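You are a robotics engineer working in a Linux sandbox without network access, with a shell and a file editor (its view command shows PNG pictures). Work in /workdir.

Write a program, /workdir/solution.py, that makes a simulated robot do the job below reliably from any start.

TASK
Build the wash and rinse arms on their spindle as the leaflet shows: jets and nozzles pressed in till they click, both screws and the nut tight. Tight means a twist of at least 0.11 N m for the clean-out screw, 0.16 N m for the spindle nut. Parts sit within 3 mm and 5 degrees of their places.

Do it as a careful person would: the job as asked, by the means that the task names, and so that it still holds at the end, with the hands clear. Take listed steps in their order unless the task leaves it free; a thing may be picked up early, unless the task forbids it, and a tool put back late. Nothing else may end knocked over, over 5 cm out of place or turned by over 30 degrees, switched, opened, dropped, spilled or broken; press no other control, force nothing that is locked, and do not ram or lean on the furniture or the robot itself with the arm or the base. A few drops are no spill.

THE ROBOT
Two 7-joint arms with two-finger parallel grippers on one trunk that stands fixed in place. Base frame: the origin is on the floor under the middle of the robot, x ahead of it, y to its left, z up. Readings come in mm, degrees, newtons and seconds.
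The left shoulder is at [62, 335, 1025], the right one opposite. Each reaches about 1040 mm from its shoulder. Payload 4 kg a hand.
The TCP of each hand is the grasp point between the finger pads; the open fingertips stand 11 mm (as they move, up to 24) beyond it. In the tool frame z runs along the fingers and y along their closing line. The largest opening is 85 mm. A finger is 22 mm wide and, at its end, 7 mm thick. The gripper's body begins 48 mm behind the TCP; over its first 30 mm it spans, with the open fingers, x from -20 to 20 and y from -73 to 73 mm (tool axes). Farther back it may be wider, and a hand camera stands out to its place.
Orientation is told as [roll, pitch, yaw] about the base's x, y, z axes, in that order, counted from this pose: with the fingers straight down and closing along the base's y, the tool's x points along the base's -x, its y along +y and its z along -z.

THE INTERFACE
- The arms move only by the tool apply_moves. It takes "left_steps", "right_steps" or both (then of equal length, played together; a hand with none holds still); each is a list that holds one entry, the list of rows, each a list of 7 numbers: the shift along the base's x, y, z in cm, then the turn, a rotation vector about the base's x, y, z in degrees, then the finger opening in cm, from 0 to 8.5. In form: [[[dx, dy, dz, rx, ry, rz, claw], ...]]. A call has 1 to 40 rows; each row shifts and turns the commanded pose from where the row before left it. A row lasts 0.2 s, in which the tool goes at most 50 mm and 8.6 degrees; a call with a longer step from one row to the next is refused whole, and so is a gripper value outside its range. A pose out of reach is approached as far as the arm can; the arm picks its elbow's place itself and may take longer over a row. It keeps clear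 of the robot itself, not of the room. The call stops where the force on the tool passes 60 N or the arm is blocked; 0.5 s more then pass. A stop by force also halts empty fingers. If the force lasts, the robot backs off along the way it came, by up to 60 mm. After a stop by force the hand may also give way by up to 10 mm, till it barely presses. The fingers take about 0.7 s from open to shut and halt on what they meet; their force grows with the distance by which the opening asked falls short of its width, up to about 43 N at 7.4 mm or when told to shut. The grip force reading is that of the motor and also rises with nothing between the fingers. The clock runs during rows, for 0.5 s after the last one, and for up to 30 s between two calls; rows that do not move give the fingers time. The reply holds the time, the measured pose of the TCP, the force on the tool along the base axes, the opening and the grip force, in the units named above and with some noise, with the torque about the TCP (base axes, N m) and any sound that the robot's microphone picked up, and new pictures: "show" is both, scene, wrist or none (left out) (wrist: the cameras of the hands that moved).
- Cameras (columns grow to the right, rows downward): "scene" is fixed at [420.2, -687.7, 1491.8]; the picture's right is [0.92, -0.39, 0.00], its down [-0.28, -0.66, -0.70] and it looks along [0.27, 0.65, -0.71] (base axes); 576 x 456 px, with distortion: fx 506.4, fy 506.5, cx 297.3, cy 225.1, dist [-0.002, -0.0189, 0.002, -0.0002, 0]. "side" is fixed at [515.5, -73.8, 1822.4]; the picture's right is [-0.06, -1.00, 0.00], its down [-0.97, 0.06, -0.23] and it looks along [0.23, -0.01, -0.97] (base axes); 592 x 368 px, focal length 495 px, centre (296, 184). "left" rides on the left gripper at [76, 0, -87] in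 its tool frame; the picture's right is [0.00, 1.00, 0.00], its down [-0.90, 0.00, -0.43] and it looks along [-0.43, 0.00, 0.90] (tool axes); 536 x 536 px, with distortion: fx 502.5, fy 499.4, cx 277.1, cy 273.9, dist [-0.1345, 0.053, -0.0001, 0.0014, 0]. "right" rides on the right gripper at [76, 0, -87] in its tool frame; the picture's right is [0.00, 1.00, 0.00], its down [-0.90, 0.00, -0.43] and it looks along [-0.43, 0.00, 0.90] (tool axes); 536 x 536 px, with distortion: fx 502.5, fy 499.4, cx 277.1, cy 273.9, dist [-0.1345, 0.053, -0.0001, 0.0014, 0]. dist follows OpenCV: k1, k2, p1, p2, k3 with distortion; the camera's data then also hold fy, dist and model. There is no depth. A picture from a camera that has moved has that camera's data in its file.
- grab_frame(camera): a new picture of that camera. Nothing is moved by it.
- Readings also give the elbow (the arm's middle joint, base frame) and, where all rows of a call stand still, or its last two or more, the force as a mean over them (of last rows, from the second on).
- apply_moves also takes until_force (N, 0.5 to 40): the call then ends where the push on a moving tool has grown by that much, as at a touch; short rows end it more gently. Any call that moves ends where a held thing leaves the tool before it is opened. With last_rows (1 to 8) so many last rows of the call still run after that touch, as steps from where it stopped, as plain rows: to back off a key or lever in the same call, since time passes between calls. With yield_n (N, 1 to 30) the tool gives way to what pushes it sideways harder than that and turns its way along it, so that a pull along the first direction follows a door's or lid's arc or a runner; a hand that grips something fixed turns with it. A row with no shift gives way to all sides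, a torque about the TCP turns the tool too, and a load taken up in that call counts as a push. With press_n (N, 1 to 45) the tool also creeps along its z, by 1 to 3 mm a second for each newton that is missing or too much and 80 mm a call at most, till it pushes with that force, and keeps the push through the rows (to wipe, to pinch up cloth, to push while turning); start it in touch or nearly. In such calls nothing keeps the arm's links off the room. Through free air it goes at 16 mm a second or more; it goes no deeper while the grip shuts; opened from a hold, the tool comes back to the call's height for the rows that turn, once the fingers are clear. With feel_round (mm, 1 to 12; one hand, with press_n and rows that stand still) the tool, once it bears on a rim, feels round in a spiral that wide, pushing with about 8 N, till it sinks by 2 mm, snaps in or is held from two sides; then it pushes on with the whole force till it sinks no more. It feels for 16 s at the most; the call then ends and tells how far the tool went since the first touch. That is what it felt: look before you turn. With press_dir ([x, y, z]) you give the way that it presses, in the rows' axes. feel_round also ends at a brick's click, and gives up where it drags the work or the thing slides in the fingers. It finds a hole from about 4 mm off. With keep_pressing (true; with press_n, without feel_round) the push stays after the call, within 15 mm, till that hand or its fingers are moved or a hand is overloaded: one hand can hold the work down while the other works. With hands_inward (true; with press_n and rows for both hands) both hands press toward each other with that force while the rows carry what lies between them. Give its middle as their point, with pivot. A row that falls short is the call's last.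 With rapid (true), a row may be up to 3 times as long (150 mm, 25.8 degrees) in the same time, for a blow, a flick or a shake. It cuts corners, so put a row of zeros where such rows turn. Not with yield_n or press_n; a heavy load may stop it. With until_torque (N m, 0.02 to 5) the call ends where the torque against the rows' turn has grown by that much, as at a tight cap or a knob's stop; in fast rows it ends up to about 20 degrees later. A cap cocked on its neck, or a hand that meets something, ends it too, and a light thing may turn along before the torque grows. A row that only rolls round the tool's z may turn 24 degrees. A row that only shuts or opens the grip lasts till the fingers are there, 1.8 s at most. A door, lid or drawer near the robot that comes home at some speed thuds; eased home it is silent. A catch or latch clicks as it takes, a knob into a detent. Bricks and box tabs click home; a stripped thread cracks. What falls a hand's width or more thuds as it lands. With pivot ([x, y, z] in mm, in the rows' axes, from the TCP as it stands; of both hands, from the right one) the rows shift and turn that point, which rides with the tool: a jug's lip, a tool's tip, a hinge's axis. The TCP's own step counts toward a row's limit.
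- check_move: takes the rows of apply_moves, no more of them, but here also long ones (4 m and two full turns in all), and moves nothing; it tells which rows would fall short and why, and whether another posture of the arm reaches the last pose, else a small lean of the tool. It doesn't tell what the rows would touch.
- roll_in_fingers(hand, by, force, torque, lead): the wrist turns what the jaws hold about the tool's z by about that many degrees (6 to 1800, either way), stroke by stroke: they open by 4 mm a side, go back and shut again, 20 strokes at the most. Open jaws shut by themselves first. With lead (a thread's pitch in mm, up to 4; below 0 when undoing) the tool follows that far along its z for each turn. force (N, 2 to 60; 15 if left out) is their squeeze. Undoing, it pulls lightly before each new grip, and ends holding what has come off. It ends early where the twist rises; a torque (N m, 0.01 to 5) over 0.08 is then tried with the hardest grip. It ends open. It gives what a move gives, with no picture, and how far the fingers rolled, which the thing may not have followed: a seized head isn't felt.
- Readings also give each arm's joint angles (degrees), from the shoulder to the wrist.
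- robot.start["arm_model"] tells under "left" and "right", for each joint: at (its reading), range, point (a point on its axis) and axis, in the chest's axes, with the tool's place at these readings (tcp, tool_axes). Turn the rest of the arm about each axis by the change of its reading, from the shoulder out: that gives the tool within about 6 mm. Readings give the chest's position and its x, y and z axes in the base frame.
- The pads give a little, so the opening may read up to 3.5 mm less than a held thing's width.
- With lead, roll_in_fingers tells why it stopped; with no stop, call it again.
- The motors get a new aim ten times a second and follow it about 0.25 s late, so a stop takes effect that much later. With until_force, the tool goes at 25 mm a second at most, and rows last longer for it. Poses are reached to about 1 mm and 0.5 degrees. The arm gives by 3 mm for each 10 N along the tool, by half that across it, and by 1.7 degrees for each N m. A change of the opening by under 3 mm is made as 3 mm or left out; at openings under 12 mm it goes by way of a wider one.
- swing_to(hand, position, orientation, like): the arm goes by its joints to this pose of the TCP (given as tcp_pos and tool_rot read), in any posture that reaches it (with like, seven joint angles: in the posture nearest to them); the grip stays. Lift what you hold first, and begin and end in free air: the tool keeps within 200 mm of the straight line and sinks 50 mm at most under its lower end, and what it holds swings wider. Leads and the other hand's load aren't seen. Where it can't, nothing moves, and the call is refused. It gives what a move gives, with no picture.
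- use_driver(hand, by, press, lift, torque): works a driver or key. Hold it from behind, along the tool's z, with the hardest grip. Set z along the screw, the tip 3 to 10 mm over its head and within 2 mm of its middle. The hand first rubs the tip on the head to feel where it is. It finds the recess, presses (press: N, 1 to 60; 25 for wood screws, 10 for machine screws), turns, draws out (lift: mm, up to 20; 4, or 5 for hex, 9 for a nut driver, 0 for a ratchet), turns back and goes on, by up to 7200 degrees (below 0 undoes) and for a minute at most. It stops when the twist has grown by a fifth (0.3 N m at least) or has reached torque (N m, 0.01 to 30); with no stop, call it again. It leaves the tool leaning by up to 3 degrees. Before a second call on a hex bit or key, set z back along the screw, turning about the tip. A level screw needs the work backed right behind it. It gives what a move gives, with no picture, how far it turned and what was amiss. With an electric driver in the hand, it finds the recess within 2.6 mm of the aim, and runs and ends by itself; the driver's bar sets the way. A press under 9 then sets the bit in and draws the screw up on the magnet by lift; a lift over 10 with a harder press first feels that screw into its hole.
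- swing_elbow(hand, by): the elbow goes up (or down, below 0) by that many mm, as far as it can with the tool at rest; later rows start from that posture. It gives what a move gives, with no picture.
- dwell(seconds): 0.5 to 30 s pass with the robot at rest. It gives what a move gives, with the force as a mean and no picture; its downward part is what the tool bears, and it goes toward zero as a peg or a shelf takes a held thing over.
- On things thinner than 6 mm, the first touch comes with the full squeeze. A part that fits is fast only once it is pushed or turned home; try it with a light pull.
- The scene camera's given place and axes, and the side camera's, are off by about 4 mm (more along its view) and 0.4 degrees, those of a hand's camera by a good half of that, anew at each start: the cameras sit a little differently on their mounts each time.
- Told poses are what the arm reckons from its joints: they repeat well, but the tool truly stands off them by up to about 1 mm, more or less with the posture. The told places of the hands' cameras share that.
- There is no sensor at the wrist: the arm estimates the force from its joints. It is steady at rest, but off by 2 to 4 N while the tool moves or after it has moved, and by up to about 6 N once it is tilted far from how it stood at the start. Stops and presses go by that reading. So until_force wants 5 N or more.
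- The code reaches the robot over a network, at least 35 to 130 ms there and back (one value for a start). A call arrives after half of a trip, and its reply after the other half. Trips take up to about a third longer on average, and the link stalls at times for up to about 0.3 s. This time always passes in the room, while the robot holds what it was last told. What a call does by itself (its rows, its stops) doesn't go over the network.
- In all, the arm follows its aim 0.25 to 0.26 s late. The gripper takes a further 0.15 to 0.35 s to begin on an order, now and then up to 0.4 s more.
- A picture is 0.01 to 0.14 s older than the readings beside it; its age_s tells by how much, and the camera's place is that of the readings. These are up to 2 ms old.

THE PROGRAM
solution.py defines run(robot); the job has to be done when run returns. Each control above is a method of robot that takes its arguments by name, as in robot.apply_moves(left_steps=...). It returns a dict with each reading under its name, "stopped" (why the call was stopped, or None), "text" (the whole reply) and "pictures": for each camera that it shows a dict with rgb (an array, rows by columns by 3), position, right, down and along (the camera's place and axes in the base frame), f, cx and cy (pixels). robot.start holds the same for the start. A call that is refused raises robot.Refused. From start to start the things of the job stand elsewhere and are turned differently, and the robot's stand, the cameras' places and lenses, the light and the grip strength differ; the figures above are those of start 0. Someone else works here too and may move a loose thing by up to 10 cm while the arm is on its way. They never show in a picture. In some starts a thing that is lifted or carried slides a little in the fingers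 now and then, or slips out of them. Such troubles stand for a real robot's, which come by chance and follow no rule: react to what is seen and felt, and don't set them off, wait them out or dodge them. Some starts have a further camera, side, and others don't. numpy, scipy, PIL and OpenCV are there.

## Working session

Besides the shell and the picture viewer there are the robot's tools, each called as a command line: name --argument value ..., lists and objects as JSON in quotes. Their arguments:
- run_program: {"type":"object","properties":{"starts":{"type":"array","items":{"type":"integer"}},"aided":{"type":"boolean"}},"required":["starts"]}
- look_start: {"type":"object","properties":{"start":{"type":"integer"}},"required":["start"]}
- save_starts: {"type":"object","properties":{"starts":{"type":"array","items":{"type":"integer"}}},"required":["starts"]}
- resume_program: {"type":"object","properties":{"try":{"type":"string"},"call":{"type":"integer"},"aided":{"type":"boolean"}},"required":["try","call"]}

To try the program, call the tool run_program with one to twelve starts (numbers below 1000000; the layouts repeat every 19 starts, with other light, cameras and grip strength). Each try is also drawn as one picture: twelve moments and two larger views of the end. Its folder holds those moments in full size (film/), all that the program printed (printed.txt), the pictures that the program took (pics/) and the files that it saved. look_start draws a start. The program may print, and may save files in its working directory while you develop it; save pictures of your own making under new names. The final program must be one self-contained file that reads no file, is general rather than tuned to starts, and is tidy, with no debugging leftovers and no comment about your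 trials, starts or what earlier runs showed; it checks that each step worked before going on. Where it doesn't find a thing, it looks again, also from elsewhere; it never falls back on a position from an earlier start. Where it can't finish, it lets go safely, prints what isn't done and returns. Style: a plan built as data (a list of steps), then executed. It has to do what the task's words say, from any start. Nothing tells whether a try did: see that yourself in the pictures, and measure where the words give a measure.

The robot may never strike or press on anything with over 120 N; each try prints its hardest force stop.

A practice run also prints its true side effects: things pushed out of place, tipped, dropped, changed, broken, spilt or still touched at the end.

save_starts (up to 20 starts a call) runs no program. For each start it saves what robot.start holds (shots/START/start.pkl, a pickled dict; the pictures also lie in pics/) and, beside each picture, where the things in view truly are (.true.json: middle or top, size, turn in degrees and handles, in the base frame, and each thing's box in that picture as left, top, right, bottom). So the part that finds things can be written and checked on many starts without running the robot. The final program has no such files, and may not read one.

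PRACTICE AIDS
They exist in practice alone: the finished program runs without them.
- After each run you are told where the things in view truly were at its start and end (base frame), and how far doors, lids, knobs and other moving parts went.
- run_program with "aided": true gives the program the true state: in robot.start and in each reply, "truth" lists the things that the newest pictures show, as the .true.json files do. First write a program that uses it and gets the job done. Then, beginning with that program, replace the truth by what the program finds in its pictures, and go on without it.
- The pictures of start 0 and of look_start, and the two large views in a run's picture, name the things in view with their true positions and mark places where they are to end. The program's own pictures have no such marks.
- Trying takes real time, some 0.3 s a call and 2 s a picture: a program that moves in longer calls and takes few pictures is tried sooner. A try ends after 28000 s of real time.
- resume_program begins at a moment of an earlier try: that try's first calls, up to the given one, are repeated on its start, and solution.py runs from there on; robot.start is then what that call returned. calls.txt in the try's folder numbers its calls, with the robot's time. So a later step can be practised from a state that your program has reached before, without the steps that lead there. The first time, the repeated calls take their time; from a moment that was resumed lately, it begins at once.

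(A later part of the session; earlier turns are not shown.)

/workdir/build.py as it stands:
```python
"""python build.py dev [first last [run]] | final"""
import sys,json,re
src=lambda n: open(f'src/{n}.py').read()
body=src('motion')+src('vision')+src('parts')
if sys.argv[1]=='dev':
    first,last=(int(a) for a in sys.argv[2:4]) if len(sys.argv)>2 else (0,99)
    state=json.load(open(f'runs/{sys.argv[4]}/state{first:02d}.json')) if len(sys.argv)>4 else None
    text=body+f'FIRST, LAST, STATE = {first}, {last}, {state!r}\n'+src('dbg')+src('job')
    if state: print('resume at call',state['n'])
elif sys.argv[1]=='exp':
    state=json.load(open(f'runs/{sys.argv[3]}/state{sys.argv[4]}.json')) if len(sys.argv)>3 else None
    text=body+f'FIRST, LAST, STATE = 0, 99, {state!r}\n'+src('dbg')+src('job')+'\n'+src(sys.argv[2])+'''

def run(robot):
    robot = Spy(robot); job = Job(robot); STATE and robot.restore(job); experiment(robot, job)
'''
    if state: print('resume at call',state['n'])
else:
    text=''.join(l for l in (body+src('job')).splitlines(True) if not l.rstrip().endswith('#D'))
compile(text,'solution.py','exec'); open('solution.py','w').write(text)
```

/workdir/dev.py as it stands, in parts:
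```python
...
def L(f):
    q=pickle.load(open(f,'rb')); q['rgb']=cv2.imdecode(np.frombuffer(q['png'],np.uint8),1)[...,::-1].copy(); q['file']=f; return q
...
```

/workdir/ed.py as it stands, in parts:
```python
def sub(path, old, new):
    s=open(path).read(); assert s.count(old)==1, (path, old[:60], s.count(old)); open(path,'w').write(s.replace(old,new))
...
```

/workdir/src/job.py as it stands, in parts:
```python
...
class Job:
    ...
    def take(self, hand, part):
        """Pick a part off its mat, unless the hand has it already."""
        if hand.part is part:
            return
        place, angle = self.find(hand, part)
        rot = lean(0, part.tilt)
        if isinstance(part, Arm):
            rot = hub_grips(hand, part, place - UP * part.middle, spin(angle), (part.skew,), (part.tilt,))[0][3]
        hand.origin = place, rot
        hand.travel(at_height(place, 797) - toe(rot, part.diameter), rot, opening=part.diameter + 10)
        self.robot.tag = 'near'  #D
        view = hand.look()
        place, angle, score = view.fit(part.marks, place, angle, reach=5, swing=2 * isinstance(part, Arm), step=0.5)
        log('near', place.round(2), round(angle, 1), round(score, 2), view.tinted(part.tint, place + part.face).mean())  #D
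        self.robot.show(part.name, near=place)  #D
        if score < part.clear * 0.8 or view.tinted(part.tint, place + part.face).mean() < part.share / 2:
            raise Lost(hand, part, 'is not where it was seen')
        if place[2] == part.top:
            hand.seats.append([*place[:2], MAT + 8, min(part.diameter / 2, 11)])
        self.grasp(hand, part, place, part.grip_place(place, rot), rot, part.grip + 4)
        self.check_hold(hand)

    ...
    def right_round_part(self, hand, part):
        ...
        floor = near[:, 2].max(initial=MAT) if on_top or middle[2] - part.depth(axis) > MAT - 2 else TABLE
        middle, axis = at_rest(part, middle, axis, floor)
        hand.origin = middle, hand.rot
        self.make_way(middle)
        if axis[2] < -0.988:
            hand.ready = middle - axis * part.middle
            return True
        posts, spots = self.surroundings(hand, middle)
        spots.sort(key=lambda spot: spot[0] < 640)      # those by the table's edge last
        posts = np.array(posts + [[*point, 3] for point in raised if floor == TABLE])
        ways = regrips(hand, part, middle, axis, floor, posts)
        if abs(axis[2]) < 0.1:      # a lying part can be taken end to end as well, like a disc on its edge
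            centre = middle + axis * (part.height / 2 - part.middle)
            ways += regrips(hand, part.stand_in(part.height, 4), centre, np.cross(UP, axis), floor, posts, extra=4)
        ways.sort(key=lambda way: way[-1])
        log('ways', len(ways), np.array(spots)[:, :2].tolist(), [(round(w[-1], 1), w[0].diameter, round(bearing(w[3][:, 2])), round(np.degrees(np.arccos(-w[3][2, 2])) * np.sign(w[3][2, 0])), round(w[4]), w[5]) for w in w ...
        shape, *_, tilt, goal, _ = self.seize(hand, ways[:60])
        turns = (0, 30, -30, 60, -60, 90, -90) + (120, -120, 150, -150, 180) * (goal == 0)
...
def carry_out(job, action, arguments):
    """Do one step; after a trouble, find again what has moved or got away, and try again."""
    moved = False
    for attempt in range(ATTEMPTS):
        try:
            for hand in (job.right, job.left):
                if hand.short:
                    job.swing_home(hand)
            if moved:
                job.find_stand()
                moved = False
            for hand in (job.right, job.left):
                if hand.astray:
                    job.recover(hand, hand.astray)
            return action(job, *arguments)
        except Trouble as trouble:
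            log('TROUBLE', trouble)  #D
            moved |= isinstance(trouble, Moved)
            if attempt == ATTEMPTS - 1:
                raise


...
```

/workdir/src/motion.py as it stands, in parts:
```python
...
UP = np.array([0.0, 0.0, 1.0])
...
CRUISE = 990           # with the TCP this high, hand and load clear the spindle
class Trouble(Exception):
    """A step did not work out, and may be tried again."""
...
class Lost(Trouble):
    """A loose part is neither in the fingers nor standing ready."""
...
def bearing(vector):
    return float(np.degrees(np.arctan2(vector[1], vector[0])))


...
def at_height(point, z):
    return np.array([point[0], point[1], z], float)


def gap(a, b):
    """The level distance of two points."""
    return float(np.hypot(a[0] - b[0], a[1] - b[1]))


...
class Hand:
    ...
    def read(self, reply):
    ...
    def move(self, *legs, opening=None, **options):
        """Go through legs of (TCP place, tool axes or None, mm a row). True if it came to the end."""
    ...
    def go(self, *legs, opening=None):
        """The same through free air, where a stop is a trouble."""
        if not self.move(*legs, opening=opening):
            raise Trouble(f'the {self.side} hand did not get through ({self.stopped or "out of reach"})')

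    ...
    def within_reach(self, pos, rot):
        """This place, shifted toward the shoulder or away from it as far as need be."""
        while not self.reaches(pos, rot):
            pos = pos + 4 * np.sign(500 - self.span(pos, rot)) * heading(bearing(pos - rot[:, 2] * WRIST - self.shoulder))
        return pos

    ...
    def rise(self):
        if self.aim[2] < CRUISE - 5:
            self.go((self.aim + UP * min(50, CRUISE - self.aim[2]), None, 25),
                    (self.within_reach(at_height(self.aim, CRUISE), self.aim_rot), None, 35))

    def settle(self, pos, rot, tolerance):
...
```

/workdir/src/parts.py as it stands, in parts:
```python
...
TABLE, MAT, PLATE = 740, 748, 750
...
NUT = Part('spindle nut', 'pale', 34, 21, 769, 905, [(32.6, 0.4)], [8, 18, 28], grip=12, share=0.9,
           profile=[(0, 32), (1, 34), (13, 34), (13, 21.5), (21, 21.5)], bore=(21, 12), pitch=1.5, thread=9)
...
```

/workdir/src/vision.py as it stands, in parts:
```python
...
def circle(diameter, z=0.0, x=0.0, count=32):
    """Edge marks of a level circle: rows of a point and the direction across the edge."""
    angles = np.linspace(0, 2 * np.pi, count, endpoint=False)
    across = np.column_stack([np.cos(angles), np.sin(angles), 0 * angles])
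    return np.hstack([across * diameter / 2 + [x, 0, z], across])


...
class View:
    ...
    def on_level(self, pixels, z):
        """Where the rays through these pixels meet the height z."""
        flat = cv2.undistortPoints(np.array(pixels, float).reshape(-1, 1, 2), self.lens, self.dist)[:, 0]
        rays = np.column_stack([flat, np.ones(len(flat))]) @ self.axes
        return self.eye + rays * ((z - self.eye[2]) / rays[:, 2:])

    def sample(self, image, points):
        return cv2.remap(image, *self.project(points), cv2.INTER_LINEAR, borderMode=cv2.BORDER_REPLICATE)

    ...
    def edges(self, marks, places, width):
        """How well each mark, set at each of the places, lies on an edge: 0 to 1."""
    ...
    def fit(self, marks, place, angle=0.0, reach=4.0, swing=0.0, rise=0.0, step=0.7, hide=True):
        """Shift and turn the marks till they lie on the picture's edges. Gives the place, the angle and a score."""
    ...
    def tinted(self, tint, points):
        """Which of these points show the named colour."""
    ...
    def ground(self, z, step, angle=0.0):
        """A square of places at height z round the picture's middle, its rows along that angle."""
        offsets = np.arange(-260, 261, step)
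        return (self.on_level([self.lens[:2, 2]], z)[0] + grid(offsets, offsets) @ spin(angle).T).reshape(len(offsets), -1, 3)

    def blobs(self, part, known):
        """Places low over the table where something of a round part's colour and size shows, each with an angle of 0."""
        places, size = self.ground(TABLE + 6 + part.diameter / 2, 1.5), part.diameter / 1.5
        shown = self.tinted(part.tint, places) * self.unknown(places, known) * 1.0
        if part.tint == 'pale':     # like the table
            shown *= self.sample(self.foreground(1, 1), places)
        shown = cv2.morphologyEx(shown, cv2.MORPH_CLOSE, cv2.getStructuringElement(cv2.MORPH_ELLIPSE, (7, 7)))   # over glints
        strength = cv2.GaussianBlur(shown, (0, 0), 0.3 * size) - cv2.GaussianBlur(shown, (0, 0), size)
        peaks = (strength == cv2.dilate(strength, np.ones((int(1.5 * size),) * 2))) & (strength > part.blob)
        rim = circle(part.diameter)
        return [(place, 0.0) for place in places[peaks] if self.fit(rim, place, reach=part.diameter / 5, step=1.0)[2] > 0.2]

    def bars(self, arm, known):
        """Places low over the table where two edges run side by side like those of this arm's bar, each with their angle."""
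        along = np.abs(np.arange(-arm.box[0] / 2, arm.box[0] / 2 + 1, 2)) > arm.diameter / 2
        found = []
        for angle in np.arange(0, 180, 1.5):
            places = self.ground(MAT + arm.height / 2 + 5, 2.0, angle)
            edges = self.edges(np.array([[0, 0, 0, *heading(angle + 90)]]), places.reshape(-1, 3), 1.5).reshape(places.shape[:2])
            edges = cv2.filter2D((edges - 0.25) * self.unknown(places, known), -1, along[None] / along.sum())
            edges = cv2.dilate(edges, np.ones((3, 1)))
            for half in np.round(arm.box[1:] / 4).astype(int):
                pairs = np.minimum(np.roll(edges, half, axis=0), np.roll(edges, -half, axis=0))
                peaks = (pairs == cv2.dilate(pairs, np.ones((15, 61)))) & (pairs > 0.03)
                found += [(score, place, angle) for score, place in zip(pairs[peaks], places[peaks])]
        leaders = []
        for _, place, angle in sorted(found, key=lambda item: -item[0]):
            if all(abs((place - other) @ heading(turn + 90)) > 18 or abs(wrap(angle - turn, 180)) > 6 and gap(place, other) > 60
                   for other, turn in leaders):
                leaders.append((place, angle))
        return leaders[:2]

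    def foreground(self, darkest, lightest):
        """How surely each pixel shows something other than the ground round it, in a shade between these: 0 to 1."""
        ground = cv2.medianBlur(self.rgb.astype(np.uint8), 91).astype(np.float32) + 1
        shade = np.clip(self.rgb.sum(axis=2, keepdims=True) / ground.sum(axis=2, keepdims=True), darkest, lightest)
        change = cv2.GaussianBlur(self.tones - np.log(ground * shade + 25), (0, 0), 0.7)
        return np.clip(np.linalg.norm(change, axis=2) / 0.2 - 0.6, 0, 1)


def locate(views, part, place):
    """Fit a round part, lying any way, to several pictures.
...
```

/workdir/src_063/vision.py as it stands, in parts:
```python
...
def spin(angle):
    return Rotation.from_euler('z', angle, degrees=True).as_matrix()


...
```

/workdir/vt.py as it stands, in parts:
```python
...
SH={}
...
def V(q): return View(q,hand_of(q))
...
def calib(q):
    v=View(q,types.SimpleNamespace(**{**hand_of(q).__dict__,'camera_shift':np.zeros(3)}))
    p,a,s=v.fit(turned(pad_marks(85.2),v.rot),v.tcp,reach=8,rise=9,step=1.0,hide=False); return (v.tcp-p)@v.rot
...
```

```bash
cd /workdir && grep -n "def blobs" -A 14 src/vision.py | cut -c1-160 && python - <<'EOF'
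from ed import *
s=open(W).read()
a=s.index('    def blobs(self, part, known):'); b=s.index('    def bars(self, arm, known):')
s=s[:a]+'''    def blobs(self, part, known):
        """Places low over the table where something of a round part's colour and size shows, each with an angle of 0."""
        places, size = self.ground(TABLE + 6 + part.diameter / 2, 1.5), part.diameter / 1.5
        unknown, rim, window = self.unknown(places, known), circle(part.diameter), np.ones((int(1.5 * size),) * 2)
        shown, found = self.tinted(part.tint, places) * unknown * 1.0, np.zeros_like(unknown)
        if part.tint == 'pale':     # like the table, and like the stand's plate, on which only its rim shows
            shown *= self.sample(self.foreground(1, 1), places)
            rims = np.quantile(self.edges(rim, places.reshape(-1, 3), 1.2), 0.25, axis=1).reshape(unknown.shape) * unknown
            found = (rims == cv2.dilate(rims, window)) & (rims > 0.2)
        shown = cv2.morphologyEx(shown, cv2.MORPH_CLOSE, cv2.getStructuringElement(cv2.MORPH_ELLIPSE, (7, 7)))   # over glints
        strength = cv2.GaussianBlur(shown, (0, 0), 0.3 * size) - cv2.GaussianBlur(shown, (0, 0), size)
        found |= (strength == cv2.dilate(strength, window)) & (strength > part.blob)
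        return [(place, 0.0) for place in places[found] if self.fit(rim, place, reach=part.diameter / 5, step=1.0)[2] > 0.2]

'''+s[b:]
open(W,'w').write(s)
sub(J,'''        if score < part.clear * 0.8 or view.tinted(part.tint, place + part.face).mean() < part.share / 2:
            raise Lost(hand, part, 'is not where it was seen')
        if place[2] == part.top:
''','''        on_mat = place[2] == part.top
        if score < part.clear * 0.8 or on_mat and view.tinted(part.tint, place + part.face).mean() < part.share / 2:
            raise Lost(hand, part, 'is not where it was seen')
        if on_mat:
''')
sub(J,"        spots.sort(key=lambda spot: spot[0] < 640)      # those by the table's edge last\n","        spots.sort(key=lambda spot: spot[0] < 640 or spot[1] > 400)     # those by the table's edges last\n")
sub(J,'''                if hand.short:
''','''                if hand.short and not hand.astray:
''')
sub(M,'''        if self.aim[2] < CRUISE - 5:
            self.go((self.aim + UP * min(50, CRUISE - self.aim[2]), None, 25),
                    (self.within_reach(at_height(self.aim, CRUISE), self.aim_rot), None, 35))
''','''        """Go up to the cruising height, or nearly so where a joint comes to its end."""
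        if self.aim[2] < CRUISE - 5:
            self.move((self.aim + UP * min(50, CRUISE - self.aim[2]), None, 25),
                      (self.within_reach(at_height(self.aim, CRUISE), self.aim_rot), None, 35))
        if self.pos[2] < CRUISE - 45:
            raise Trouble(f'the {self.side} hand does not get up')
''')
EOF
cat > nb2.py <<'EOF'
from vt import *
num=lambda f:int(os.path.basename(f)[1:].split('_')[0])
for run,n,sp in (('runs/071_start358',308,[733.,-50,900]),('runs/071_start359',285,[749.,-112,900])):
    sp=np.array(sp); fs=sorted(glob.glob(run+'/p*_l_calib.pkl'),key=num); SH[run,'left']=np.mean([calib(L(f)) for f in fs],0)
    known=[(at_height(sp,883),45),(at_height(sp,790),45)]
    f=glob.glob(f'{run}/p{n}_*')[0]; v=V(L(f))
    ex=[V(L(f)) for f in sorted(glob.glob(run+'/p*_l_examine.pkl'),key=num) if num(f)>n][:15]
    for place,_ in v.blobs(NUT,known):
        trip=min((ex[i:i+3] for i in range(0,15,3)),key=lambda t:gap(t[1].on_level([t[1].lens[:2,2]],763)[0]+spin(bearing(place-np.array([62,335,0])))@[100,0,0],place))
        if gap(place,sp)<200:
            m,a,s=locate(trip,NUT,place); print(run[-3:],place.round(),m.round(1),a.round(2),round(s,2))
EOF
python nb2.py
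```

```text
161:    def blobs(self, part, known):
162-        """Places low over the table where something of a round part's colour and size shows, each with an angle of 0."""
163-        places, size = self.ground(TABLE + 6 + part.diameter / 2, 1.5), part.diameter / 1.5
164-        shown = self.tinted(part.tint, places) * self.unknown(places, known) * 1.0
165-        if part.tint == 'pale':     # like the table
166-            shown *= self.sample(self.foreground(1, 1), places)
167-        shown = cv2.morphologyEx(shown, cv2.MORPH_CLOSE, cv2.getStructuringElement(cv2.MORPH_ELLIPSE, (7, 7)))   # over glints
168-        strength = cv2.GaussianBlur(shown, (0, 0), 0.3 * size) - cv2.GaussianBlur(shown, (0, 0), size)
169-        peaks = (strength == cv2.dilate(strength, np.ones((int(1.5 * size),) * 2))) & (strength > part.blob)
170-        rim = circle(part.diameter)
171-        return [(place, 0.0) for place in places[peaks] if self.fit(rim, place, reach=part.diameter / 5, step=1.0)[2] > 0.2]
172-
173-    def bars(self, arm, known):
174-        """Places low over the table where two edges run side by side like those of this arm's bar, each with their angle."""
175-        along = np.abs(np.arange(-arm.box[0] / 2, arm.box[0] / 2 + 1, 2)) > arm.diameter / 2
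bash: 18542 Killed                     python nb2.py
```

```bash
cd /workdir && sed -i 's/ex=\[V(L(f)) for f in sorted(glob.glob(run+.\/p\*_l_examine.pkl.),key=num) if num(f)>n\]\[:15\]/ex=[V(L(f)) for f in [f for f in sorted(glob.glob(run+"\/p*_l_examine.pkl"),key=num) if num(f)>n][:15]]/' nb2.py && grep -n "ex=" nb2.py && timeout 500 python nb2.py
```

```text
7:    ex=[V(L(f)) for f in [f for f in sorted(glob.glob(run+"/p*_l_examine.pkl"),key=num) if num(f)>n][:15]]
358 [ 654. -102.  763.] [ 665.1 -103.2  750.6] [ 0.27  0.16 -0.95] 0.01
358 [678. -27. 763.] [681.2 -27.3 767.3] [-0.87  0.28 -0.41] 0.12
358 [681. -20. 763.] [686.9 -24.2 759. ] [-0.86  0.28 -0.42] 0.08
358 [651. -17. 763.] [651.4 -16.9 755.8] [ 0.82 -0.56 -0.14] 0.16
358 [700.  37. 763.] [711.1  32.4 750.6] [-0.08 -0.32 -0.94] 0.01
359 [ 693. -108.  763.] [ 696.8 -106.3  758.1] [-0.94 -0.16 -0.29] 0.08
359 [714. -48. 763.] [712.7 -45.8 767.7] [ 0.  0. -1.] 0.43
359 [685. -40. 763.] [692.  -49.  751.4] [ 0.32 -0.29 -0.9 ] 0.04
```

```bash
cd /workdir && python build.py final && cp solution.py final_072.py && cp -r src src_072 && awk 'length>140 {print FNR": "length}' solution.py; diff final_069.py final_072.py | grep '^>' | cut -c1-150
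```

```text
> ATTEMPTS = 10
>         """Go up to the cruising height, or nearly so where a joint comes to its end."""
>             self.move((self.aim + UP * min(50, CRUISE - self.aim[2]), None, 25),
>                       (self.within_reach(at_height(self.aim, CRUISE), self.aim_rot), None, 35))
>         if self.pos[2] < CRUISE - 45:
>             raise Trouble(f'the {self.side} hand does not get up')
>         unknown, rim, window = self.unknown(places, known), circle(part.diameter), np.ones((int(1.5 * size),) * 2)
>         shown, found = self.tinted(part.tint, places) * unknown * 1.0, np.zeros_like(unknown)
>         if part.tint == 'pale':     # like the table, and like the stand's plate, on which only its rim shows
>             rims = np.quantile(self.edges(rim, places.reshape(-1, 3), 1.2), 0.25, axis=1).reshape(unknown.shape) * unknown
>             found = (rims == cv2.dilate(rims, window)) & (rims > 0.2)
>         found |= (strength == cv2.dilate(strength, window)) & (strength > part.blob)
>         return [(place, 0.0) for place in places[found] if self.fit(rim, place, reach=part.diameter / 5, step=1.0)[2] > 0.2]
>             cover = sum((view.sample(mask, places[:, None] + fill) - 0.6).sum(axis=1)
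>                         for view, mask, (_, fill) in zip(views, masks, shapes))
> TABLE, MAT, PLATE = 740, 748, 750
> PLATE_SIZE = np.array([178, 128])
>              outline=plate_marks(*PLATE_SIZE, PLATE - 786))
>                     clear = clearance(places[picks, None] + points @ rot.T, posts)
>                     costs = (np.interp(clear, [-50, -2, 0, 3], [116, 20, 6, 0]) + 8 / bite[picks]
>         on_mat = place[2] == part.top
>         if score < part.clear * 0.8 or on_mat and view.tinted(part.tint, place + part.face).mean() < part.share / 2:
>         if on_mat:
>     def raised_ground(self, view, place):
>         """Points round a place that lie on a mat or on the stand's plate."""
>         around = at_height(place, MAT) + grid(*[np.arange(-32, 33, 4)] * 2)
>         on_plate = (np.abs((around - self.spindle) @ spin(self.plate))[:, :2] < PLATE_SIZE / 2).all(axis=1)
>         return np.vstack([around[view.tinted('purple', around)], around[on_plate] + UP * (PLATE - MAT)])
> 
>         places = places[[gap(place, self.spindle) > 160 for place in places]]
>         raised = self.raised_ground(views[1], middle)
>         near = raised[np.linalg.norm(raised - middle, axis=1) < 20]
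>         on_top = len(near) and gap(raised.mean(axis=0), middle) < 13
>         floor = near[:, 2].max(initial=MAT) if on_top or middle[2] - part.depth(axis) > MAT - 2 else TABLE
>         spots.sort(key=lambda spot: spot[0] < 640 or spot[1] > 400)     # those by the table's edges last
>         posts = np.array(posts + [[*point, 3] for point in raised if floor == TABLE])
>                 if hand.short and not hand.astray:
```

run_program --starts '[424,425,426,427,428,429,430,431,432,433,434,435]'

```text
start 424: the program ran to its end; ended at 1155 s after 660 calls; force stops 0; side effects: none; picture: runs/072_start424/film.png
truly, at the start (base frame, mm): spindle stand middle [707.0, -62.0, 820.0], turned -64.0 degrees; thrust washer middle [651.0, 373.0, 752.0], turned -83.0 degrees; bearing bush middle [658.0, 315.0, 765.0], turned -83.0 degrees; wash arm middle [818.0, 281.0, 764.0], turned -83.0 degrees; arm spacer middle [665.0, 262.0, 759.0], turned -83.0 degrees; rinse arm middle [744.0, 271.0, 760.0], turned -83.0 degrees; top washer middle [671.0, 208.0, 752.0], turned -83.0 degrees; clean-out screw middle [790.0, -420.0, 765.0], turned -90.0 degrees; clean-out screw middle [725.0, -420.0, 765.0], turned -90.0 degrees; wash jet middle [790.0, -265.0, 759.0], turned -90.0 degrees; wash jet middle [790.0, -315.0, 759.0], turned -90.0 degrees; wash jet middle [790.0, -365.0, 759.0], turned -90.0 degrees; wash jet middle [725.0, -265.0, 759.0], turned -90.0 degrees; wash jet middle [725.0, -315.0, 759.0], turned -90.0 degrees; wash jet middle [725.0, -365.0, 759.0], turned -90.0 degrees; rinse nozzle middle [660.0, -265.0, 758.0], turned -90.0 degrees
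truly, at the end (base frame, mm): spindle stand middle [707.0, -62.0, 820.0], turned -64.0 degrees; thrust washer middle [708.0, -62.0, 790.0], turned -139.0 degrees; bearing bush middle [708.0, -62.0, 812.0], turned -150.0 degrees; wash arm middle [708.0, -61.0, 811.0], turned 113.0 degrees; arm spacer middle [665.0, 261.0, 759.0], turned -83.0 degrees; rinse arm middle [744.0, 271.0, 760.0], turned -83.0 degrees; top washer middle [671.0, 208.0, 752.0], turned -83.0 degrees; clean-out screw middle [660.0, 55.0, 827.0], turned -160.0 degrees; clean-out screw middle [756.0, -178.0, 827.0], turned 20.0 degrees; wash jet middle [1016.0, -287.0, 748.0], turned 6.0 degrees; wash jet middle [736.0, -128.0, 824.0], turned 26.0 degrees; wash jet middle [746.0, -154.0, 824.0], turned 26.0 degrees; wash jet middle [725.0, -102.0, 824.0], turned 25.0 degrees; wash jet middle [680.0, 5.0, 824.0], turned -158.0 degrees; wash jet middle [670.0, 31.0, 824.0], turned -159.0 degrees; rinse nozzle middle [660.0, -265.0, 758.0], turned -90.0 degrees
Stopped, because the wash jet is not to be found. Not done:
- press a wash jet into the wash arm till it clicks
- slide the arm spacer down the spindle
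- see the arm spacer on its seat
- slide the rinse arm down the spindle
- see the rinse arm on its seat
- press a rinse nozzle into the rinse arm till it clicks
- press a rinse nozzle into the rinse arm till it clicks
- let go of the rinse arm
- press a rinse nozzle into the rinse arm till it clicks
- press a rinse nozzle into the rinse arm till it clicks
- let go of the rinse arm
- swing the rinse arm clear of the mat
- slide the top washer down the spindle
- see the top washer on its seat
- set the spindle nut on
- turn the spindle nut tight
- line up the arms
- take the hands clear

start 425: the program ran to its end; ended at 1653 s after 896 calls; force stops 0; side effects: none; picture: runs/072_start425/film.png
truly, at the start (base frame, mm): spindle stand middle [724.0, -69.0, 820.0], turned -81.0 degrees; thrust washer middle [651.0, 386.0, 752.0], turned -102.0 degrees; bearing bush middle [639.0, 329.0, 765.0], turned -102.0 degrees; wash arm middle [777.0, 243.0, 764.0], turned -102.0 degrees; arm spacer middle [627.0, 276.0, 759.0], turned -102.0 degrees; rinse arm middle [705.0, 259.0, 760.0], turned -102.0 degrees; top washer middle [615.0, 223.0, 752.0], turned -102.0 degrees; clean-out screw middle [790.0, -420.0, 765.0], turned -90.0 degrees; clean-out screw middle [725.0, -420.0, 765.0], turned -90.0 degrees; wash jet middle [790.0, -265.0, 759.0], turned -90.0 degrees; wash jet middle [790.0, -315.0, 759.0], turned -90.0 degrees; wash jet middle [790.0, -365.0, 759.0], turned -90.0 degrees; wash jet middle [725.0, -265.0, 759.0], turned -90.0 degrees; wash jet middle [725.0, -315.0, 759.0], turned -90.0 degrees; wash jet middle [725.0, -365.0, 759.0], turned -90.0 degrees; rinse nozzle middle [660.0, -265.0, 758.0], turned -90.0 degrees
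truly, at the end (base frame, mm): spindle stand middle [724.0, -69.0, 820.0], turned -81.0 degrees; thrust washer middle [724.0, -69.0, 790.0], turned -156.0 degrees; bearing bush middle [724.0, -69.0, 812.0], turned -149.0 degrees; wash arm middle [725.0, -69.0, 811.0], turned 98.0 degrees; arm spacer middle [724.0, -69.0, 840.0], turned -140.0 degrees; rinse arm middle [725.0, -69.0, 863.0], turned -81.0 degrees; top washer middle [725.0, -69.0, 879.0], turned 121.0 degrees; clean-out screw middle [742.0, -194.0, 827.0], turned 6.0 degrees; clean-out screw middle [708.0, 55.0, 827.0], turned -174.0 degrees; wash jet middle [731.0, -113.0, 824.0], turned 12.0 degrees; wash jet middle [715.0, 2.0, 824.0], turned -167.0 degrees; wash jet middle [711.0, 30.0, 824.0], turned -166.0 degrees; wash jet middle [738.0, -168.0, 824.0], turned 9.0 degrees; wash jet middle [735.0, -141.0, 824.0], turned 9.0 degrees; wash jet middle [719.0, -26.0, 824.0], turned -169.0 degrees; rinse nozzle middle [708.0, 41.0, 874.0], turned 84.0 degrees
The arms are built.

start 426: the program ran to its end; ended at 1397 s after 758 calls; force stops 0; side effects: none; picture: runs/072_start426/film.png
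truly, at the start (base frame, mm): spindle stand middle [735.0, -54.0, 820.0], turned -77.0 degrees; thrust washer middle [643.0, 348.0, 752.0], turned -94.0 degrees; bearing bush middle [639.0, 290.0, 765.0], turned -94.0 degrees; wash arm middle [788.0, 225.0, 764.0], turned -94.0 degrees; arm spacer middle [635.0, 237.0, 759.0], turned -94.0 degrees; rinse arm middle [714.0, 230.0, 760.0], turned -94.0 degrees; top washer middle [631.0, 183.0, 752.0], turned -94.0 degrees; clean-out screw middle [790.0, -420.0, 765.0], turned -90.0 degrees; clean-out screw middle [725.0, -420.0, 765.0], turned -90.0 degrees; wash jet middle [790.0, -265.0, 759.0], turned -90.0 degrees; wash jet middle [790.0, -315.0, 759.0], turned -90.0 degrees; wash jet middle [790.0, -365.0, 759.0], turned -90.0 degrees; wash jet middle [725.0, -265.0, 759.0], turned -90.0 degrees; wash jet middle [725.0, -315.0, 759.0], turned -90.0 degrees; wash jet middle [725.0, -365.0, 759.0], turned -90.0 degrees; rinse nozzle middle [660.0, -265.0, 758.0], turned -90.0 degrees
truly, at the end (base frame, mm): spindle stand middle [735.0, -54.0, 820.0], turned -77.0 degrees; thrust washer middle [735.0, -54.0, 790.0], turned -140.0 degrees; bearing bush middle [735.0, -54.0, 812.0], turned -160.0 degrees; wash arm middle [736.0, -54.0, 811.0], turned -76.0 degrees; arm spacer middle [735.0, -54.0, 840.0], turned -128.0 degrees; rinse arm middle [735.0, -54.0, 863.0], turned 104.0 degrees; top washer middle [735.0, -54.0, 879.0], turned 134.0 degrees; clean-out screw middle [765.0, -177.0, 827.0], turned 12.0 degrees; clean-out screw middle [706.0, 68.0, 827.0], turned -169.0 degrees; wash jet middle [746.0, -97.0, 824.0], turned 16.0 degrees; wash jet middle [719.0, 16.0, 824.0], turned -162.0 degrees;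 wash jet middle [712.0, 43.0, 824.0], turned -162.0 degrees; wash jet middle [725.0, -11.0, 824.0], turned -162.0 degrees; wash jet middle [752.0, -124.0, 824.0], turned 14.0 degrees; wash jet middle [759.0, -151.0, 824.0], turned 19.0 degrees; rinse nozzle middle [749.0, -111.0, 875.0], turned -85.0 degrees
The arms are built.

start 427: the program ran to its end; ended at 1425 s after 812 calls; force stops 0; side effects: none; picture: runs/072_start427/film.png
truly, at the start (base frame, mm): spindle stand middle [769.0, -76.0, 820.0], turned -104.0 degrees; thrust washer middle [597.0, 336.0, 752.0], turned -73.0 degrees; bearing bush middle [614.0, 281.0, 765.0], turned -73.0 degrees; wash arm middle [778.0, 274.0, 764.0], turned -73.0 degrees; arm spacer middle [630.0, 229.0, 759.0], turned -73.0 degrees; rinse arm middle [707.0, 253.0, 760.0], turned -73.0 degrees; top washer middle [646.0, 177.0, 752.0], turned -73.0 degrees; clean-out screw middle [790.0, -420.0, 765.0], turned -90.0 degrees; clean-out screw middle [725.0, -420.0, 765.0], turned -90.0 degrees; wash jet middle [790.0, -265.0, 759.0], turned -90.0 degrees; wash jet middle [790.0, -315.0, 759.0], turned -90.0 degrees; wash jet middle [790.0, -365.0, 759.0], turned -90.0 degrees; wash jet middle [725.0, -265.0, 759.0], turned -90.0 degrees; wash jet middle [725.0, -315.0, 759.0], turned -90.0 degrees; wash jet middle [725.0, -365.0, 759.0], turned -90.0 degrees; rinse nozzle middle [660.0, -265.0, 758.0], turned -90.0 degrees
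truly, at the end (base frame, mm): spindle stand middle [769.0, -76.0, 820.0], turned -104.0 degrees; thrust washer middle [769.0, -76.0, 790.0], turned -51.0 degrees; bearing bush middle [769.0, -76.0, 812.0], turned -23.0 degrees; wash arm middle [769.0, -76.0, 811.0], turned -104.0 degrees; arm spacer middle [769.0, -76.0, 840.0], turned -139.0 degrees; rinse arm middle [769.0, -76.0, 863.0], turned 77.0 degrees; top washer middle [769.0, -76.0, 879.0], turned 130.0 degrees; clean-out screw middle [739.0, -198.0, 827.0], turned -15.0 degrees; clean-out screw middle [799.0, 46.0, 827.0], turned 164.0 degrees; wash jet middle [759.0, -119.0, 824.0], turned -16.0 degrees; wash jet middle [786.0, -6.0, 824.0], turned 164.0 degrees; wash jet middle [793.0, 21.0, 824.0], turned 164.0 degrees; wash jet middle [779.0, -33.0, 824.0], turned 164.0 degrees; wash jet middle [752.0, -146.0, 824.0], turned -15.0 degrees; wash jet middle [746.0, -173.0, 824.0], turned -13.0 degrees; rinse nozzle middle [793.0, 33.0, 874.0], turned 62.0 degrees
The arms are built.

start 428: the program ran to its end; ended at 1454 s after 814 calls; force stops 0; side effects: none; picture: runs/072_start428/film.png
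truly, at the start (base frame, mm): spindle stand middle [717.0, -100.0, 820.0], turned -79.0 degrees; thrust washer middle [713.0, 376.0, 752.0], turned -113.0 degrees; bearing bush middle [690.0, 322.0, 765.0], turned -113.0 degrees; wash arm middle [810.0, 212.0, 764.0], turned -113.0 degrees; arm spacer middle [669.0, 273.0, 759.0], turned -113.0 degrees; rinse arm middle [742.0, 241.0, 760.0], turned -113.0 degrees; top washer middle [647.0, 223.0, 752.0], turned -113.0 degrees; clean-out screw middle [790.0, -420.0, 765.0], turned -90.0 degrees; clean-out screw middle [725.0, -420.0, 765.0], turned -90.0 degrees; wash jet middle [790.0, -265.0, 759.0], turned -90.0 degrees; wash jet middle [790.0, -315.0, 759.0], turned -90.0 degrees; wash jet middle [790.0, -365.0, 759.0], turned -90.0 degrees; wash jet middle [725.0, -265.0, 759.0], turned -90.0 degrees; wash jet middle [725.0, -315.0, 759.0], turned -90.0 degrees; wash jet middle [725.0, -365.0, 759.0], turned -90.0 degrees; rinse nozzle middle [660.0, -265.0, 758.0], turned -90.0 degrees
truly, at the end (base frame, mm): spindle stand middle [717.0, -100.0, 820.0], turned -79.0 degrees; thrust washer middle [717.0, -100.0, 790.0], turned -106.0 degrees; bearing bush middle [718.0, -100.0, 812.0], turned -98.0 degrees; wash arm middle [718.0, -100.0, 811.0], turned 102.0 degrees; arm spacer middle [718.0, -100.0, 840.0], turned -149.0 degrees; rinse arm middle [718.0, -100.0, 863.0], turned 102.0 degrees; top washer middle [718.0, -100.0, 879.0], turned -60.0 degrees; clean-out screw middle [744.0, -224.0, 827.0], turned 10.0 degrees; clean-out screw middle [692.0, 23.0, 827.0], turned -178.0 degrees; wash jet middle [727.0, -143.0, 824.0], turned 10.0 degrees; wash jet middle [703.0, -30.0, 824.0], turned -171.0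 degrees; wash jet middle [697.0, -2.0, 824.0], turned -170.0 degrees; wash jet middle [709.0, -57.0, 824.0], turned -171.0 degrees; wash jet middle [733.0, -171.0, 824.0], turned 11.0 degrees; wash jet middle [739.0, -198.0, 824.0], turned 12.0 degrees; rinse nozzle middle [742.0, -210.0, 874.0], turned -92.0 degrees
The arms are built.

start 429: the program ran to its end; ended at 1454 s after 797 calls; force stops 0; side effects: none; picture: runs/072_start429/film.png
truly, at the start (base frame, mm): spindle stand middle [742.0, -119.0, 820.0], turned -85.0 degrees; thrust washer middle [599.0, 332.0, 752.0], turned -73.0 degrees; bearing bush middle [616.0, 276.0, 765.0], turned -73.0 degrees; wash arm middle [779.0, 269.0, 764.0], turned -73.0 degrees; arm spacer middle [631.0, 225.0, 759.0], turned -73.0 degrees; rinse arm middle [708.0, 248.0, 760.0], turned -73.0 degrees; top washer middle [647.0, 173.0, 752.0], turned -73.0 degrees; clean-out screw middle [790.0, -420.0, 765.0], turned -90.0 degrees; clean-out screw middle [725.0, -420.0, 765.0], turned -90.0 degrees; wash jet middle [790.0, -265.0, 759.0], turned -90.0 degrees; wash jet middle [790.0, -315.0, 759.0], turned -90.0 degrees; wash jet middle [790.0, -365.0, 759.0], turned -90.0 degrees; wash jet middle [725.0, -265.0, 759.0], turned -90.0 degrees; wash jet middle [725.0, -315.0, 759.0], turned -90.0 degrees; wash jet middle [725.0, -365.0, 759.0], turned -90.0 degrees; rinse nozzle middle [660.0, -265.0, 758.0], turned -90.0 degrees
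truly, at the end (base frame, mm): spindle stand middle [742.0, -119.0, 820.0], turned -85.0 degrees; thrust washer middle [742.0, -118.0, 790.0], turned -52.0 degrees; bearing bush middle [742.0, -119.0, 812.0], turned -34.0 degrees; wash arm middle [743.0, -119.0, 811.0], turned -84.0 degrees; arm spacer middle [742.0, -119.0, 840.0], turned -111.0 degrees; rinse arm middle [742.0, -119.0, 863.0], turned -85.0 degrees; top washer middle [742.0, -119.0, 879.0], turned -33.0 degrees; clean-out screw middle [755.0, -244.0, 827.0], turned 4.0 degrees; clean-out screw middle [730.0, 7.0, 827.0], turned -177.0 degrees; wash jet middle [733.0, -19.0, 824.0], turned -177.0 degrees; wash jet middle [736.0, -47.0, 824.0], turned 177.0 degrees; wash jet middle [747.0, -163.0, 824.0], turned 2.0 degrees; wash jet middle [738.0, -75.0, 824.0], turned -178.0 degrees; wash jet middle [750.0, -191.0, 824.0], turned 5.0 degrees; wash jet middle [753.0, -218.0, 824.0], turned 5.0 degrees; rinse nozzle middle [752.0, -230.0, 874.0], turned -101.0 degrees
The arms are built.

start 430: the program ran to its end; ended at 1468 s after 816 calls; force stops 0; side effects: none; picture: runs/072_start430/film.png
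truly, at the start (base frame, mm): spindle stand middle [715.0, -54.0, 820.0], turned -117.0 degrees; thrust washer middle [658.0, 340.0, 752.0], turned -86.0 degrees; bearing bush middle [662.0, 282.0, 765.0], turned -86.0 degrees; wash arm middle [820.0, 240.0, 764.0], turned -86.0 degrees; arm spacer middle [666.0, 228.0, 759.0], turned -86.0 degrees; rinse arm middle [746.0, 234.0, 760.0], turned -86.0 degrees; top washer middle [671.0, 174.0, 752.0], turned -86.0 degrees; clean-out screw middle [790.0, -420.0, 765.0], turned -90.0 degrees; clean-out screw middle [725.0, -420.0, 765.0], turned -90.0 degrees; wash jet middle [790.0, -265.0, 759.0], turned -90.0 degrees; wash jet middle [790.0, -315.0, 759.0], turned -90.0 degrees; wash jet middle [790.0, -365.0, 759.0], turned -90.0 degrees; wash jet middle [725.0, -265.0, 759.0], turned -90.0 degrees; wash jet middle [725.0, -315.0, 759.0], turned -90.0 degrees; wash jet middle [725.0, -365.0, 759.0], turned -90.0 degrees; rinse nozzle middle [660.0, -265.0, 758.0], turned -90.0 degrees
truly, at the end (base frame, mm): spindle stand middle [715.0, -54.0, 820.0], turned -117.0 degrees; thrust washer middle [715.0, -54.0, 790.0], turned -68.0 degrees; bearing bush middle [715.0, -54.0, 812.0], turned -59.0 degrees; wash arm middle [715.0, -55.0, 811.0], turned -117.0 degrees; arm spacer middle [715.0, -54.0, 840.0], turned -111.0 degrees; rinse arm middle [715.0, -54.0, 863.0], turned 63.0 degrees; top washer middle [715.0, -54.0, 879.0], turned 101.0 degrees; clean-out screw middle [658.0, -167.0, 827.0], turned -29.0 degrees; clean-out screw middle [772.0, 58.0, 827.0], turned 151.0 degrees; wash jet middle [760.0, 35.0, 824.0], turned 152.0 degrees; wash jet middle [747.0, 10.0, 824.0], turned 150.0 degrees; wash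 jet middle [695.0, -94.0, 824.0], turned -29.0 degrees; wash jet middle [735.0, -15.0, 824.0], turned 150.0 degrees; wash jet middle [682.0, -119.0, 824.0], turned -28.0 degrees; wash jet middle [670.0, -144.0, 824.0], turned -25.0 degrees; rinse nozzle middle [688.0, -106.0, 875.0], turned -126.0 degrees
The arms are built.

start 431: the program ran to its end; ended at 1433 s after 776 calls; force stops 0; side effects: none; picture: runs/072_start431/film.png
truly, at the start (base frame, mm): spindle stand middle [748.0, -90.0, 820.0], turned -81.0 degrees; thrust washer middle [618.0, 363.0, 752.0], turned -88.0 degrees; bearing bush middle [620.0, 305.0, 765.0], turned -88.0 degrees; wash arm middle [775.0, 257.0, 764.0], turned -88.0 degrees; arm spacer middle [621.0, 251.0, 759.0], turned -88.0 degrees; rinse arm middle [701.0, 254.0, 760.0], turned -88.0 degrees; top washer middle [623.0, 197.0, 752.0], turned -88.0 degrees; clean-out screw middle [790.0, -420.0, 765.0], turned -90.0 degrees; clean-out screw middle [725.0, -420.0, 765.0], turned -90.0 degrees; wash jet middle [790.0, -265.0, 759.0], turned -90.0 degrees; wash jet middle [790.0, -315.0, 759.0], turned -90.0 degrees; wash jet middle [790.0, -365.0, 759.0], turned -90.0 degrees; wash jet middle [725.0, -265.0, 759.0], turned -90.0 degrees; wash jet middle [725.0, -315.0, 759.0], turned -90.0 degrees; wash jet middle [725.0, -365.0, 759.0], turned -90.0 degrees; rinse nozzle middle [660.0, -265.0, 758.0], turned -90.0 degrees
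truly, at the end (base frame, mm): spindle stand middle [748.0, -90.0, 820.0], turned -81.0 degrees; thrust washer middle [748.0, -90.0, 790.0], turned -59.0 degrees; bearing bush middle [748.0, -90.0, 812.0], turned -49.0 degrees; wash arm middle [749.0, -90.0, 811.0], turned -80.0 degrees; arm spacer middle [748.0, -90.0, 840.0], turned -123.0 degrees; rinse arm middle [749.0, -90.0, 863.0], turned -80.0 degrees; top washer middle [748.0, -90.0, 879.0], turned -42.0 degrees; clean-out screw middle [770.0, -215.0, 827.0], turned 7.0 degrees; clean-out screw middle [728.0, 34.0, 827.0], turned -173.0 degrees; wash jet middle [732.0, 8.0, 824.0], turned -176.0 degrees; wash jet middle [737.0, -19.0, 824.0], turned -175.0 degrees; wash jet middle [756.0, -134.0, 824.0], turned 5.0 degrees; wash jet middle [742.0, -47.0, 824.0], turned -175.0 degrees; wash jet middle [761.0, -161.0, 824.0], turned 8.0 degrees; wash jet middle [766.0, -189.0, 824.0], turned 7.0 degrees; rinse nozzle middle [768.0, -200.0, 874.0], turned -96.0 degrees
The arms are built.

start 432: the program ran to its end; ended at 1465 s after 813 calls; force stops 0; side effects: none; picture: runs/072_start432/film.png
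truly, at the start (base frame, mm): spindle stand middle [734.0, -98.0, 820.0], turned -74.0 degrees; thrust washer middle [695.0, 390.0, 752.0], turned -105.0 degrees; bearing bush middle [680.0, 334.0, 765.0], turned -105.0 degrees; wash arm middle [814.0, 242.0, 764.0], turned -105.0 degrees; arm spacer middle [666.0, 282.0, 759.0], turned -105.0 degrees; rinse arm middle [743.0, 261.0, 760.0], turned -105.0 degrees; top washer middle [652.0, 230.0, 752.0], turned -105.0 degrees; clean-out screw middle [786.0, -428.0, 765.0], turned -93.0 degrees; clean-out screw middle [721.0, -424.0, 765.0], turned -93.0 degrees; wash jet middle [795.0, -273.0, 759.0], turned -93.0 degrees; wash jet middle [792.0, -323.0, 759.0], turned -93.0 degrees; wash jet middle [789.0, -373.0, 759.0], turned -93.0 degrees; wash jet middle [730.0, -269.0, 759.0], turned -93.0 degrees; wash jet middle [727.0, -319.0, 759.0], turned -93.0 degrees; wash jet middle [724.0, -369.0, 759.0], turned -93.0 degrees; rinse nozzle middle [665.0, -266.0, 758.0], turned -93.0 degrees
truly, at the end (base frame, mm): spindle stand middle [734.0, -98.0, 820.0], turned -74.0 degrees; thrust washer middle [734.0, -98.0, 790.0], turned -76.0 degrees; bearing bush middle [735.0, -98.0, 812.0], turned -44.0 degrees; wash arm middle [735.0, -98.0, 811.0], turned 106.0 degrees; arm spacer middle [734.0, -98.0, 840.0], turned -141.0 degrees; rinse arm middle [735.0, -98.0, 863.0], turned 107.0 degrees; top washer middle [735.0, -98.0, 879.0], turned -53.0 degrees; clean-out screw middle [771.0, -219.0, 827.0], turned 11.0 degrees; clean-out screw middle [700.0, 23.0, 827.0], turned -169.0 degrees; wash jet middle [707.0, -2.0, 824.0], turned -171.0 degrees; wash jet middle [715.0, -29.0, 824.0], turned -170.0 degrees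; wash jet middle [748.0, -140.0, 824.0], turned 10.0 degrees; wash jet middle [723.0, -56.0, 824.0], turned -170.0 degrees; wash jet middle [764.0, -194.0, 824.0], turned 12.0 degrees; wash jet middle [756.0, -167.0, 824.0], turned 12.0 degrees; rinse nozzle middle [767.0, -205.0, 874.0], turned -98.0 degrees
The arms are built.

start 433: the program ran to its end; ended at 1479 s after 806 calls; force stops 0; side effects: none; picture: runs/072_start433/film.png
truly, at the start (base frame, mm): spindle stand middle [765.0, -54.0, 820.0], turned -99.0 degrees; thrust washer middle [621.0, 369.0, 752.0], turned -88.0 degrees; bearing bush middle [623.0, 311.0, 765.0], turned -88.0 degrees; wash arm middle [779.0, 262.0, 764.0], turned -88.0 degrees; arm spacer middle [625.0, 257.0, 759.0], turned -88.0 degrees; rinse arm middle [705.0, 260.0, 760.0], turned -88.0 degrees; top washer middle [627.0, 203.0, 752.0], turned -88.0 degrees; clean-out screw middle [790.0, -420.0, 765.0], turned -90.0 degrees; clean-out screw middle [725.0, -420.0, 765.0], turned -90.0 degrees; wash jet middle [790.0, -265.0, 759.0], turned -90.0 degrees; wash jet middle [790.0, -315.0, 759.0], turned -90.0 degrees; wash jet middle [790.0, -365.0, 759.0], turned -90.0 degrees; wash jet middle [725.0, -265.0, 759.0], turned -90.0 degrees; wash jet middle [725.0, -315.0, 759.0], turned -90.0 degrees; wash jet middle [725.0, -365.0, 759.0], turned -90.0 degrees; rinse nozzle middle [660.0, -265.0, 758.0], turned -90.0 degrees
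truly, at the end (base frame, mm): spindle stand middle [765.0, -54.0, 820.0], turned -99.0 degrees; thrust washer middle [764.0, -54.0, 790.0], turned -76.0 degrees; bearing bush middle [765.0, -54.0, 812.0], turned -63.0 degrees; wash arm middle [765.0, -54.0, 811.0], turned -99.0 degrees; arm spacer middle [764.0, -54.0, 840.0], turned -119.0 degrees; rinse arm middle [765.0, -54.0, 863.0], turned -99.0 degrees; top washer middle [765.0, -54.0, 879.0], turned -61.0 degrees; clean-out screw middle [746.0, -179.0, 827.0], turned -11.0 degrees; clean-out screw middle [784.0, 70.0, 827.0], turned 168.0 degrees; wash jet middle [759.0, -98.0, 824.0], turned -12.0 degrees; wash jet middle [776.0, 17.0, 824.0], turned 168.0 degrees; wash jet middle [780.0, 44.0, 824.0], turned 168.0 degrees; wash jet middle [772.0, -11.0, 824.0], turned 168.0 degrees; wash jet middle [754.0, -126.0, 824.0], turned -9.0 degrees; wash jet middle [750.0, -153.0, 824.0], turned -9.0 degrees; rinse nozzle middle [749.0, -165.0, 875.0], turned -113.0 degrees
The arms are built.

start 434: the program ran to its end; ended at 1532 s after 842 calls; force stops 0; side effects: none; picture: runs/072_start434/film.png
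truly, at the start (base frame, mm): spindle stand middle [733.0, -50.0, 820.0], turned -109.0 degrees; thrust washer middle [627.0, 379.0, 752.0], turned -86.0 degrees; bearing bush middle [631.0, 321.0, 765.0], turned -86.0 degrees; wash arm middle [788.0, 277.0, 764.0], turned -86.0 degrees; arm spacer middle [634.0, 267.0, 759.0], turned -86.0 degrees; rinse arm middle [714.0, 272.0, 760.0], turned -86.0 degrees; top washer middle [638.0, 213.0, 752.0], turned -86.0 degrees; clean-out screw middle [790.0, -420.0, 765.0], turned -90.0 degrees; clean-out screw middle [725.0, -420.0, 765.0], turned -90.0 degrees; wash jet middle [790.0, -265.0, 759.0], turned -90.0 degrees; wash jet middle [790.0, -315.0, 759.0], turned -90.0 degrees; wash jet middle [790.0, -365.0, 759.0], turned -90.0 degrees; wash jet middle [725.0, -265.0, 759.0], turned -90.0 degrees; wash jet middle [725.0, -315.0, 759.0], turned -90.0 degrees; wash jet middle [725.0, -365.0, 759.0], turned -90.0 degrees; rinse nozzle middle [660.0, -265.0, 758.0], turned -90.0 degrees
truly, at the end (base frame, mm): spindle stand middle [733.0, -49.0, 820.0], turned -109.0 degrees; thrust washer middle [733.0, -49.0, 790.0], turned -55.0 degrees; wash arm middle [734.0, -50.0, 811.0], turned -108.0 degrees; arm spacer middle [733.0, -49.0, 840.0], turned -118.0 degrees; rinse arm middle [734.0, -50.0, 863.0], turned -109.0 degrees; top washer middle [734.0, -50.0, 879.0], turned -70.0 degrees; clean-out screw middle [695.0, -170.0, 827.0], turned -19.0 degrees; clean-out screw middle [772.0, 70.0, 827.0], turned 161.0 degrees; wash jet middle [720.0, -92.0, 824.0], turned -21.0 degrees; wash jet middle [756.0, 19.0, 824.0], turned 158.0 degrees; wash jet middle [764.0, 46.0, 824.0], turned 159.0 degrees; wash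 jet middle [747.0, -8.0, 824.0], turned 159.0 degrees; wash jet middle [712.0, -118.0, 824.0], turned -19.0 degrees; wash jet middle [703.0, -145.0, 824.0], turned -19.0 degrees; rinse nozzle middle [698.0, -155.0, 875.0], turned -121.0 degrees; rinse nozzle middle [770.0, 57.0, 874.0], turned 59.0 degrees
The arms are built.

start 435: the program ran to its end; ended at 1782 s after 967 calls; force stops 0; side effects: none; picture: runs/072_start435/film.png
truly, at the start (base frame, mm): spindle stand middle [749.0, -112.0, 820.0], turned -81.0 degrees; thrust washer middle [686.0, 386.0, 752.0], turned -108.0 degrees; bearing bush middle [668.0, 331.0, 765.0], turned -108.0 degrees; wash arm middle [798.0, 232.0, 764.0], turned -108.0 degrees; arm spacer middle [652.0, 280.0, 759.0], turned -108.0 degrees; rinse arm middle [728.0, 255.0, 760.0], turned -108.0 degrees; top washer middle [635.0, 229.0, 752.0], turned -108.0 degrees; clean-out screw middle [790.0, -420.0, 765.0], turned -90.0 degrees; clean-out screw middle [725.0, -420.0, 765.0], turned -90.0 degrees; wash jet middle [790.0, -265.0, 759.0], turned -90.0 degrees; wash jet middle [790.0, -315.0, 759.0], turned -90.0 degrees; wash jet middle [790.0, -365.0, 759.0], turned -90.0 degrees; wash jet middle [725.0, -265.0, 759.0], turned -90.0 degrees; wash jet middle [725.0, -315.0, 759.0], turned -90.0 degrees; wash jet middle [725.0, -365.0, 759.0], turned -90.0 degrees; rinse nozzle middle [660.0, -265.0, 758.0], turned -90.0 degrees
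truly, at the end (base frame, mm): spindle stand middle [749.0, -112.0, 820.0], turned -81.0 degrees; thrust washer middle [749.0, -111.0, 790.0], turned -81.0 degrees; bearing bush middle [749.0, -112.0, 812.0], turned -44.0 degrees; wash arm middle [750.0, -112.0, 811.0], turned 100.0 degrees; arm spacer middle [749.0, -112.0, 840.0], turned -141.0 degrees; rinse arm middle [750.0, -112.0, 863.0], turned 100.0 degrees; top washer middle [750.0, -112.0, 879.0], turned -60.0 degrees; clean-out screw middle [772.0, -236.0, 827.0], turned 9.0 degrees; clean-out screw middle [728.0, 12.0, 827.0], turned -171.0 degrees; wash jet middle [737.0, -41.0, 824.0], turned -173.0 degrees; wash jet middle [732.0, -14.0, 824.0], turned -170.0 degrees; wash jet middle [757.0, -155.0, 824.0], turned 7.0 degrees; wash jet middle [742.0, -69.0, 824.0], turned -173.0 degrees; wash jet middle [762.0, -183.0, 824.0], turned 119.0 degrees; wash jet middle [767.0, -210.0, 824.0], turned 9.0 degrees; rinse nozzle middle [740.0, -55.0, 874.0], turned 86.0 degrees
The arms are built.
```

```bash
cd /workdir; for r in runs/072_*; do echo $r $(grep -c check_move $r/calls.txt) $(grep -c swing_to $r/calls.txt); done
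```

```text
runs/072_start424 0 13
runs/072_start425 4 13
runs/072_start426 0 6
runs/072_start427 0 6
runs/072_start428 0 6
runs/072_start429 0 6
runs/072_start430 0 6
runs/072_start431 0 6
runs/072_start432 0 6
runs/072_start433 0 6
runs/072_start434 0 6
runs/072_start435 5 16
```

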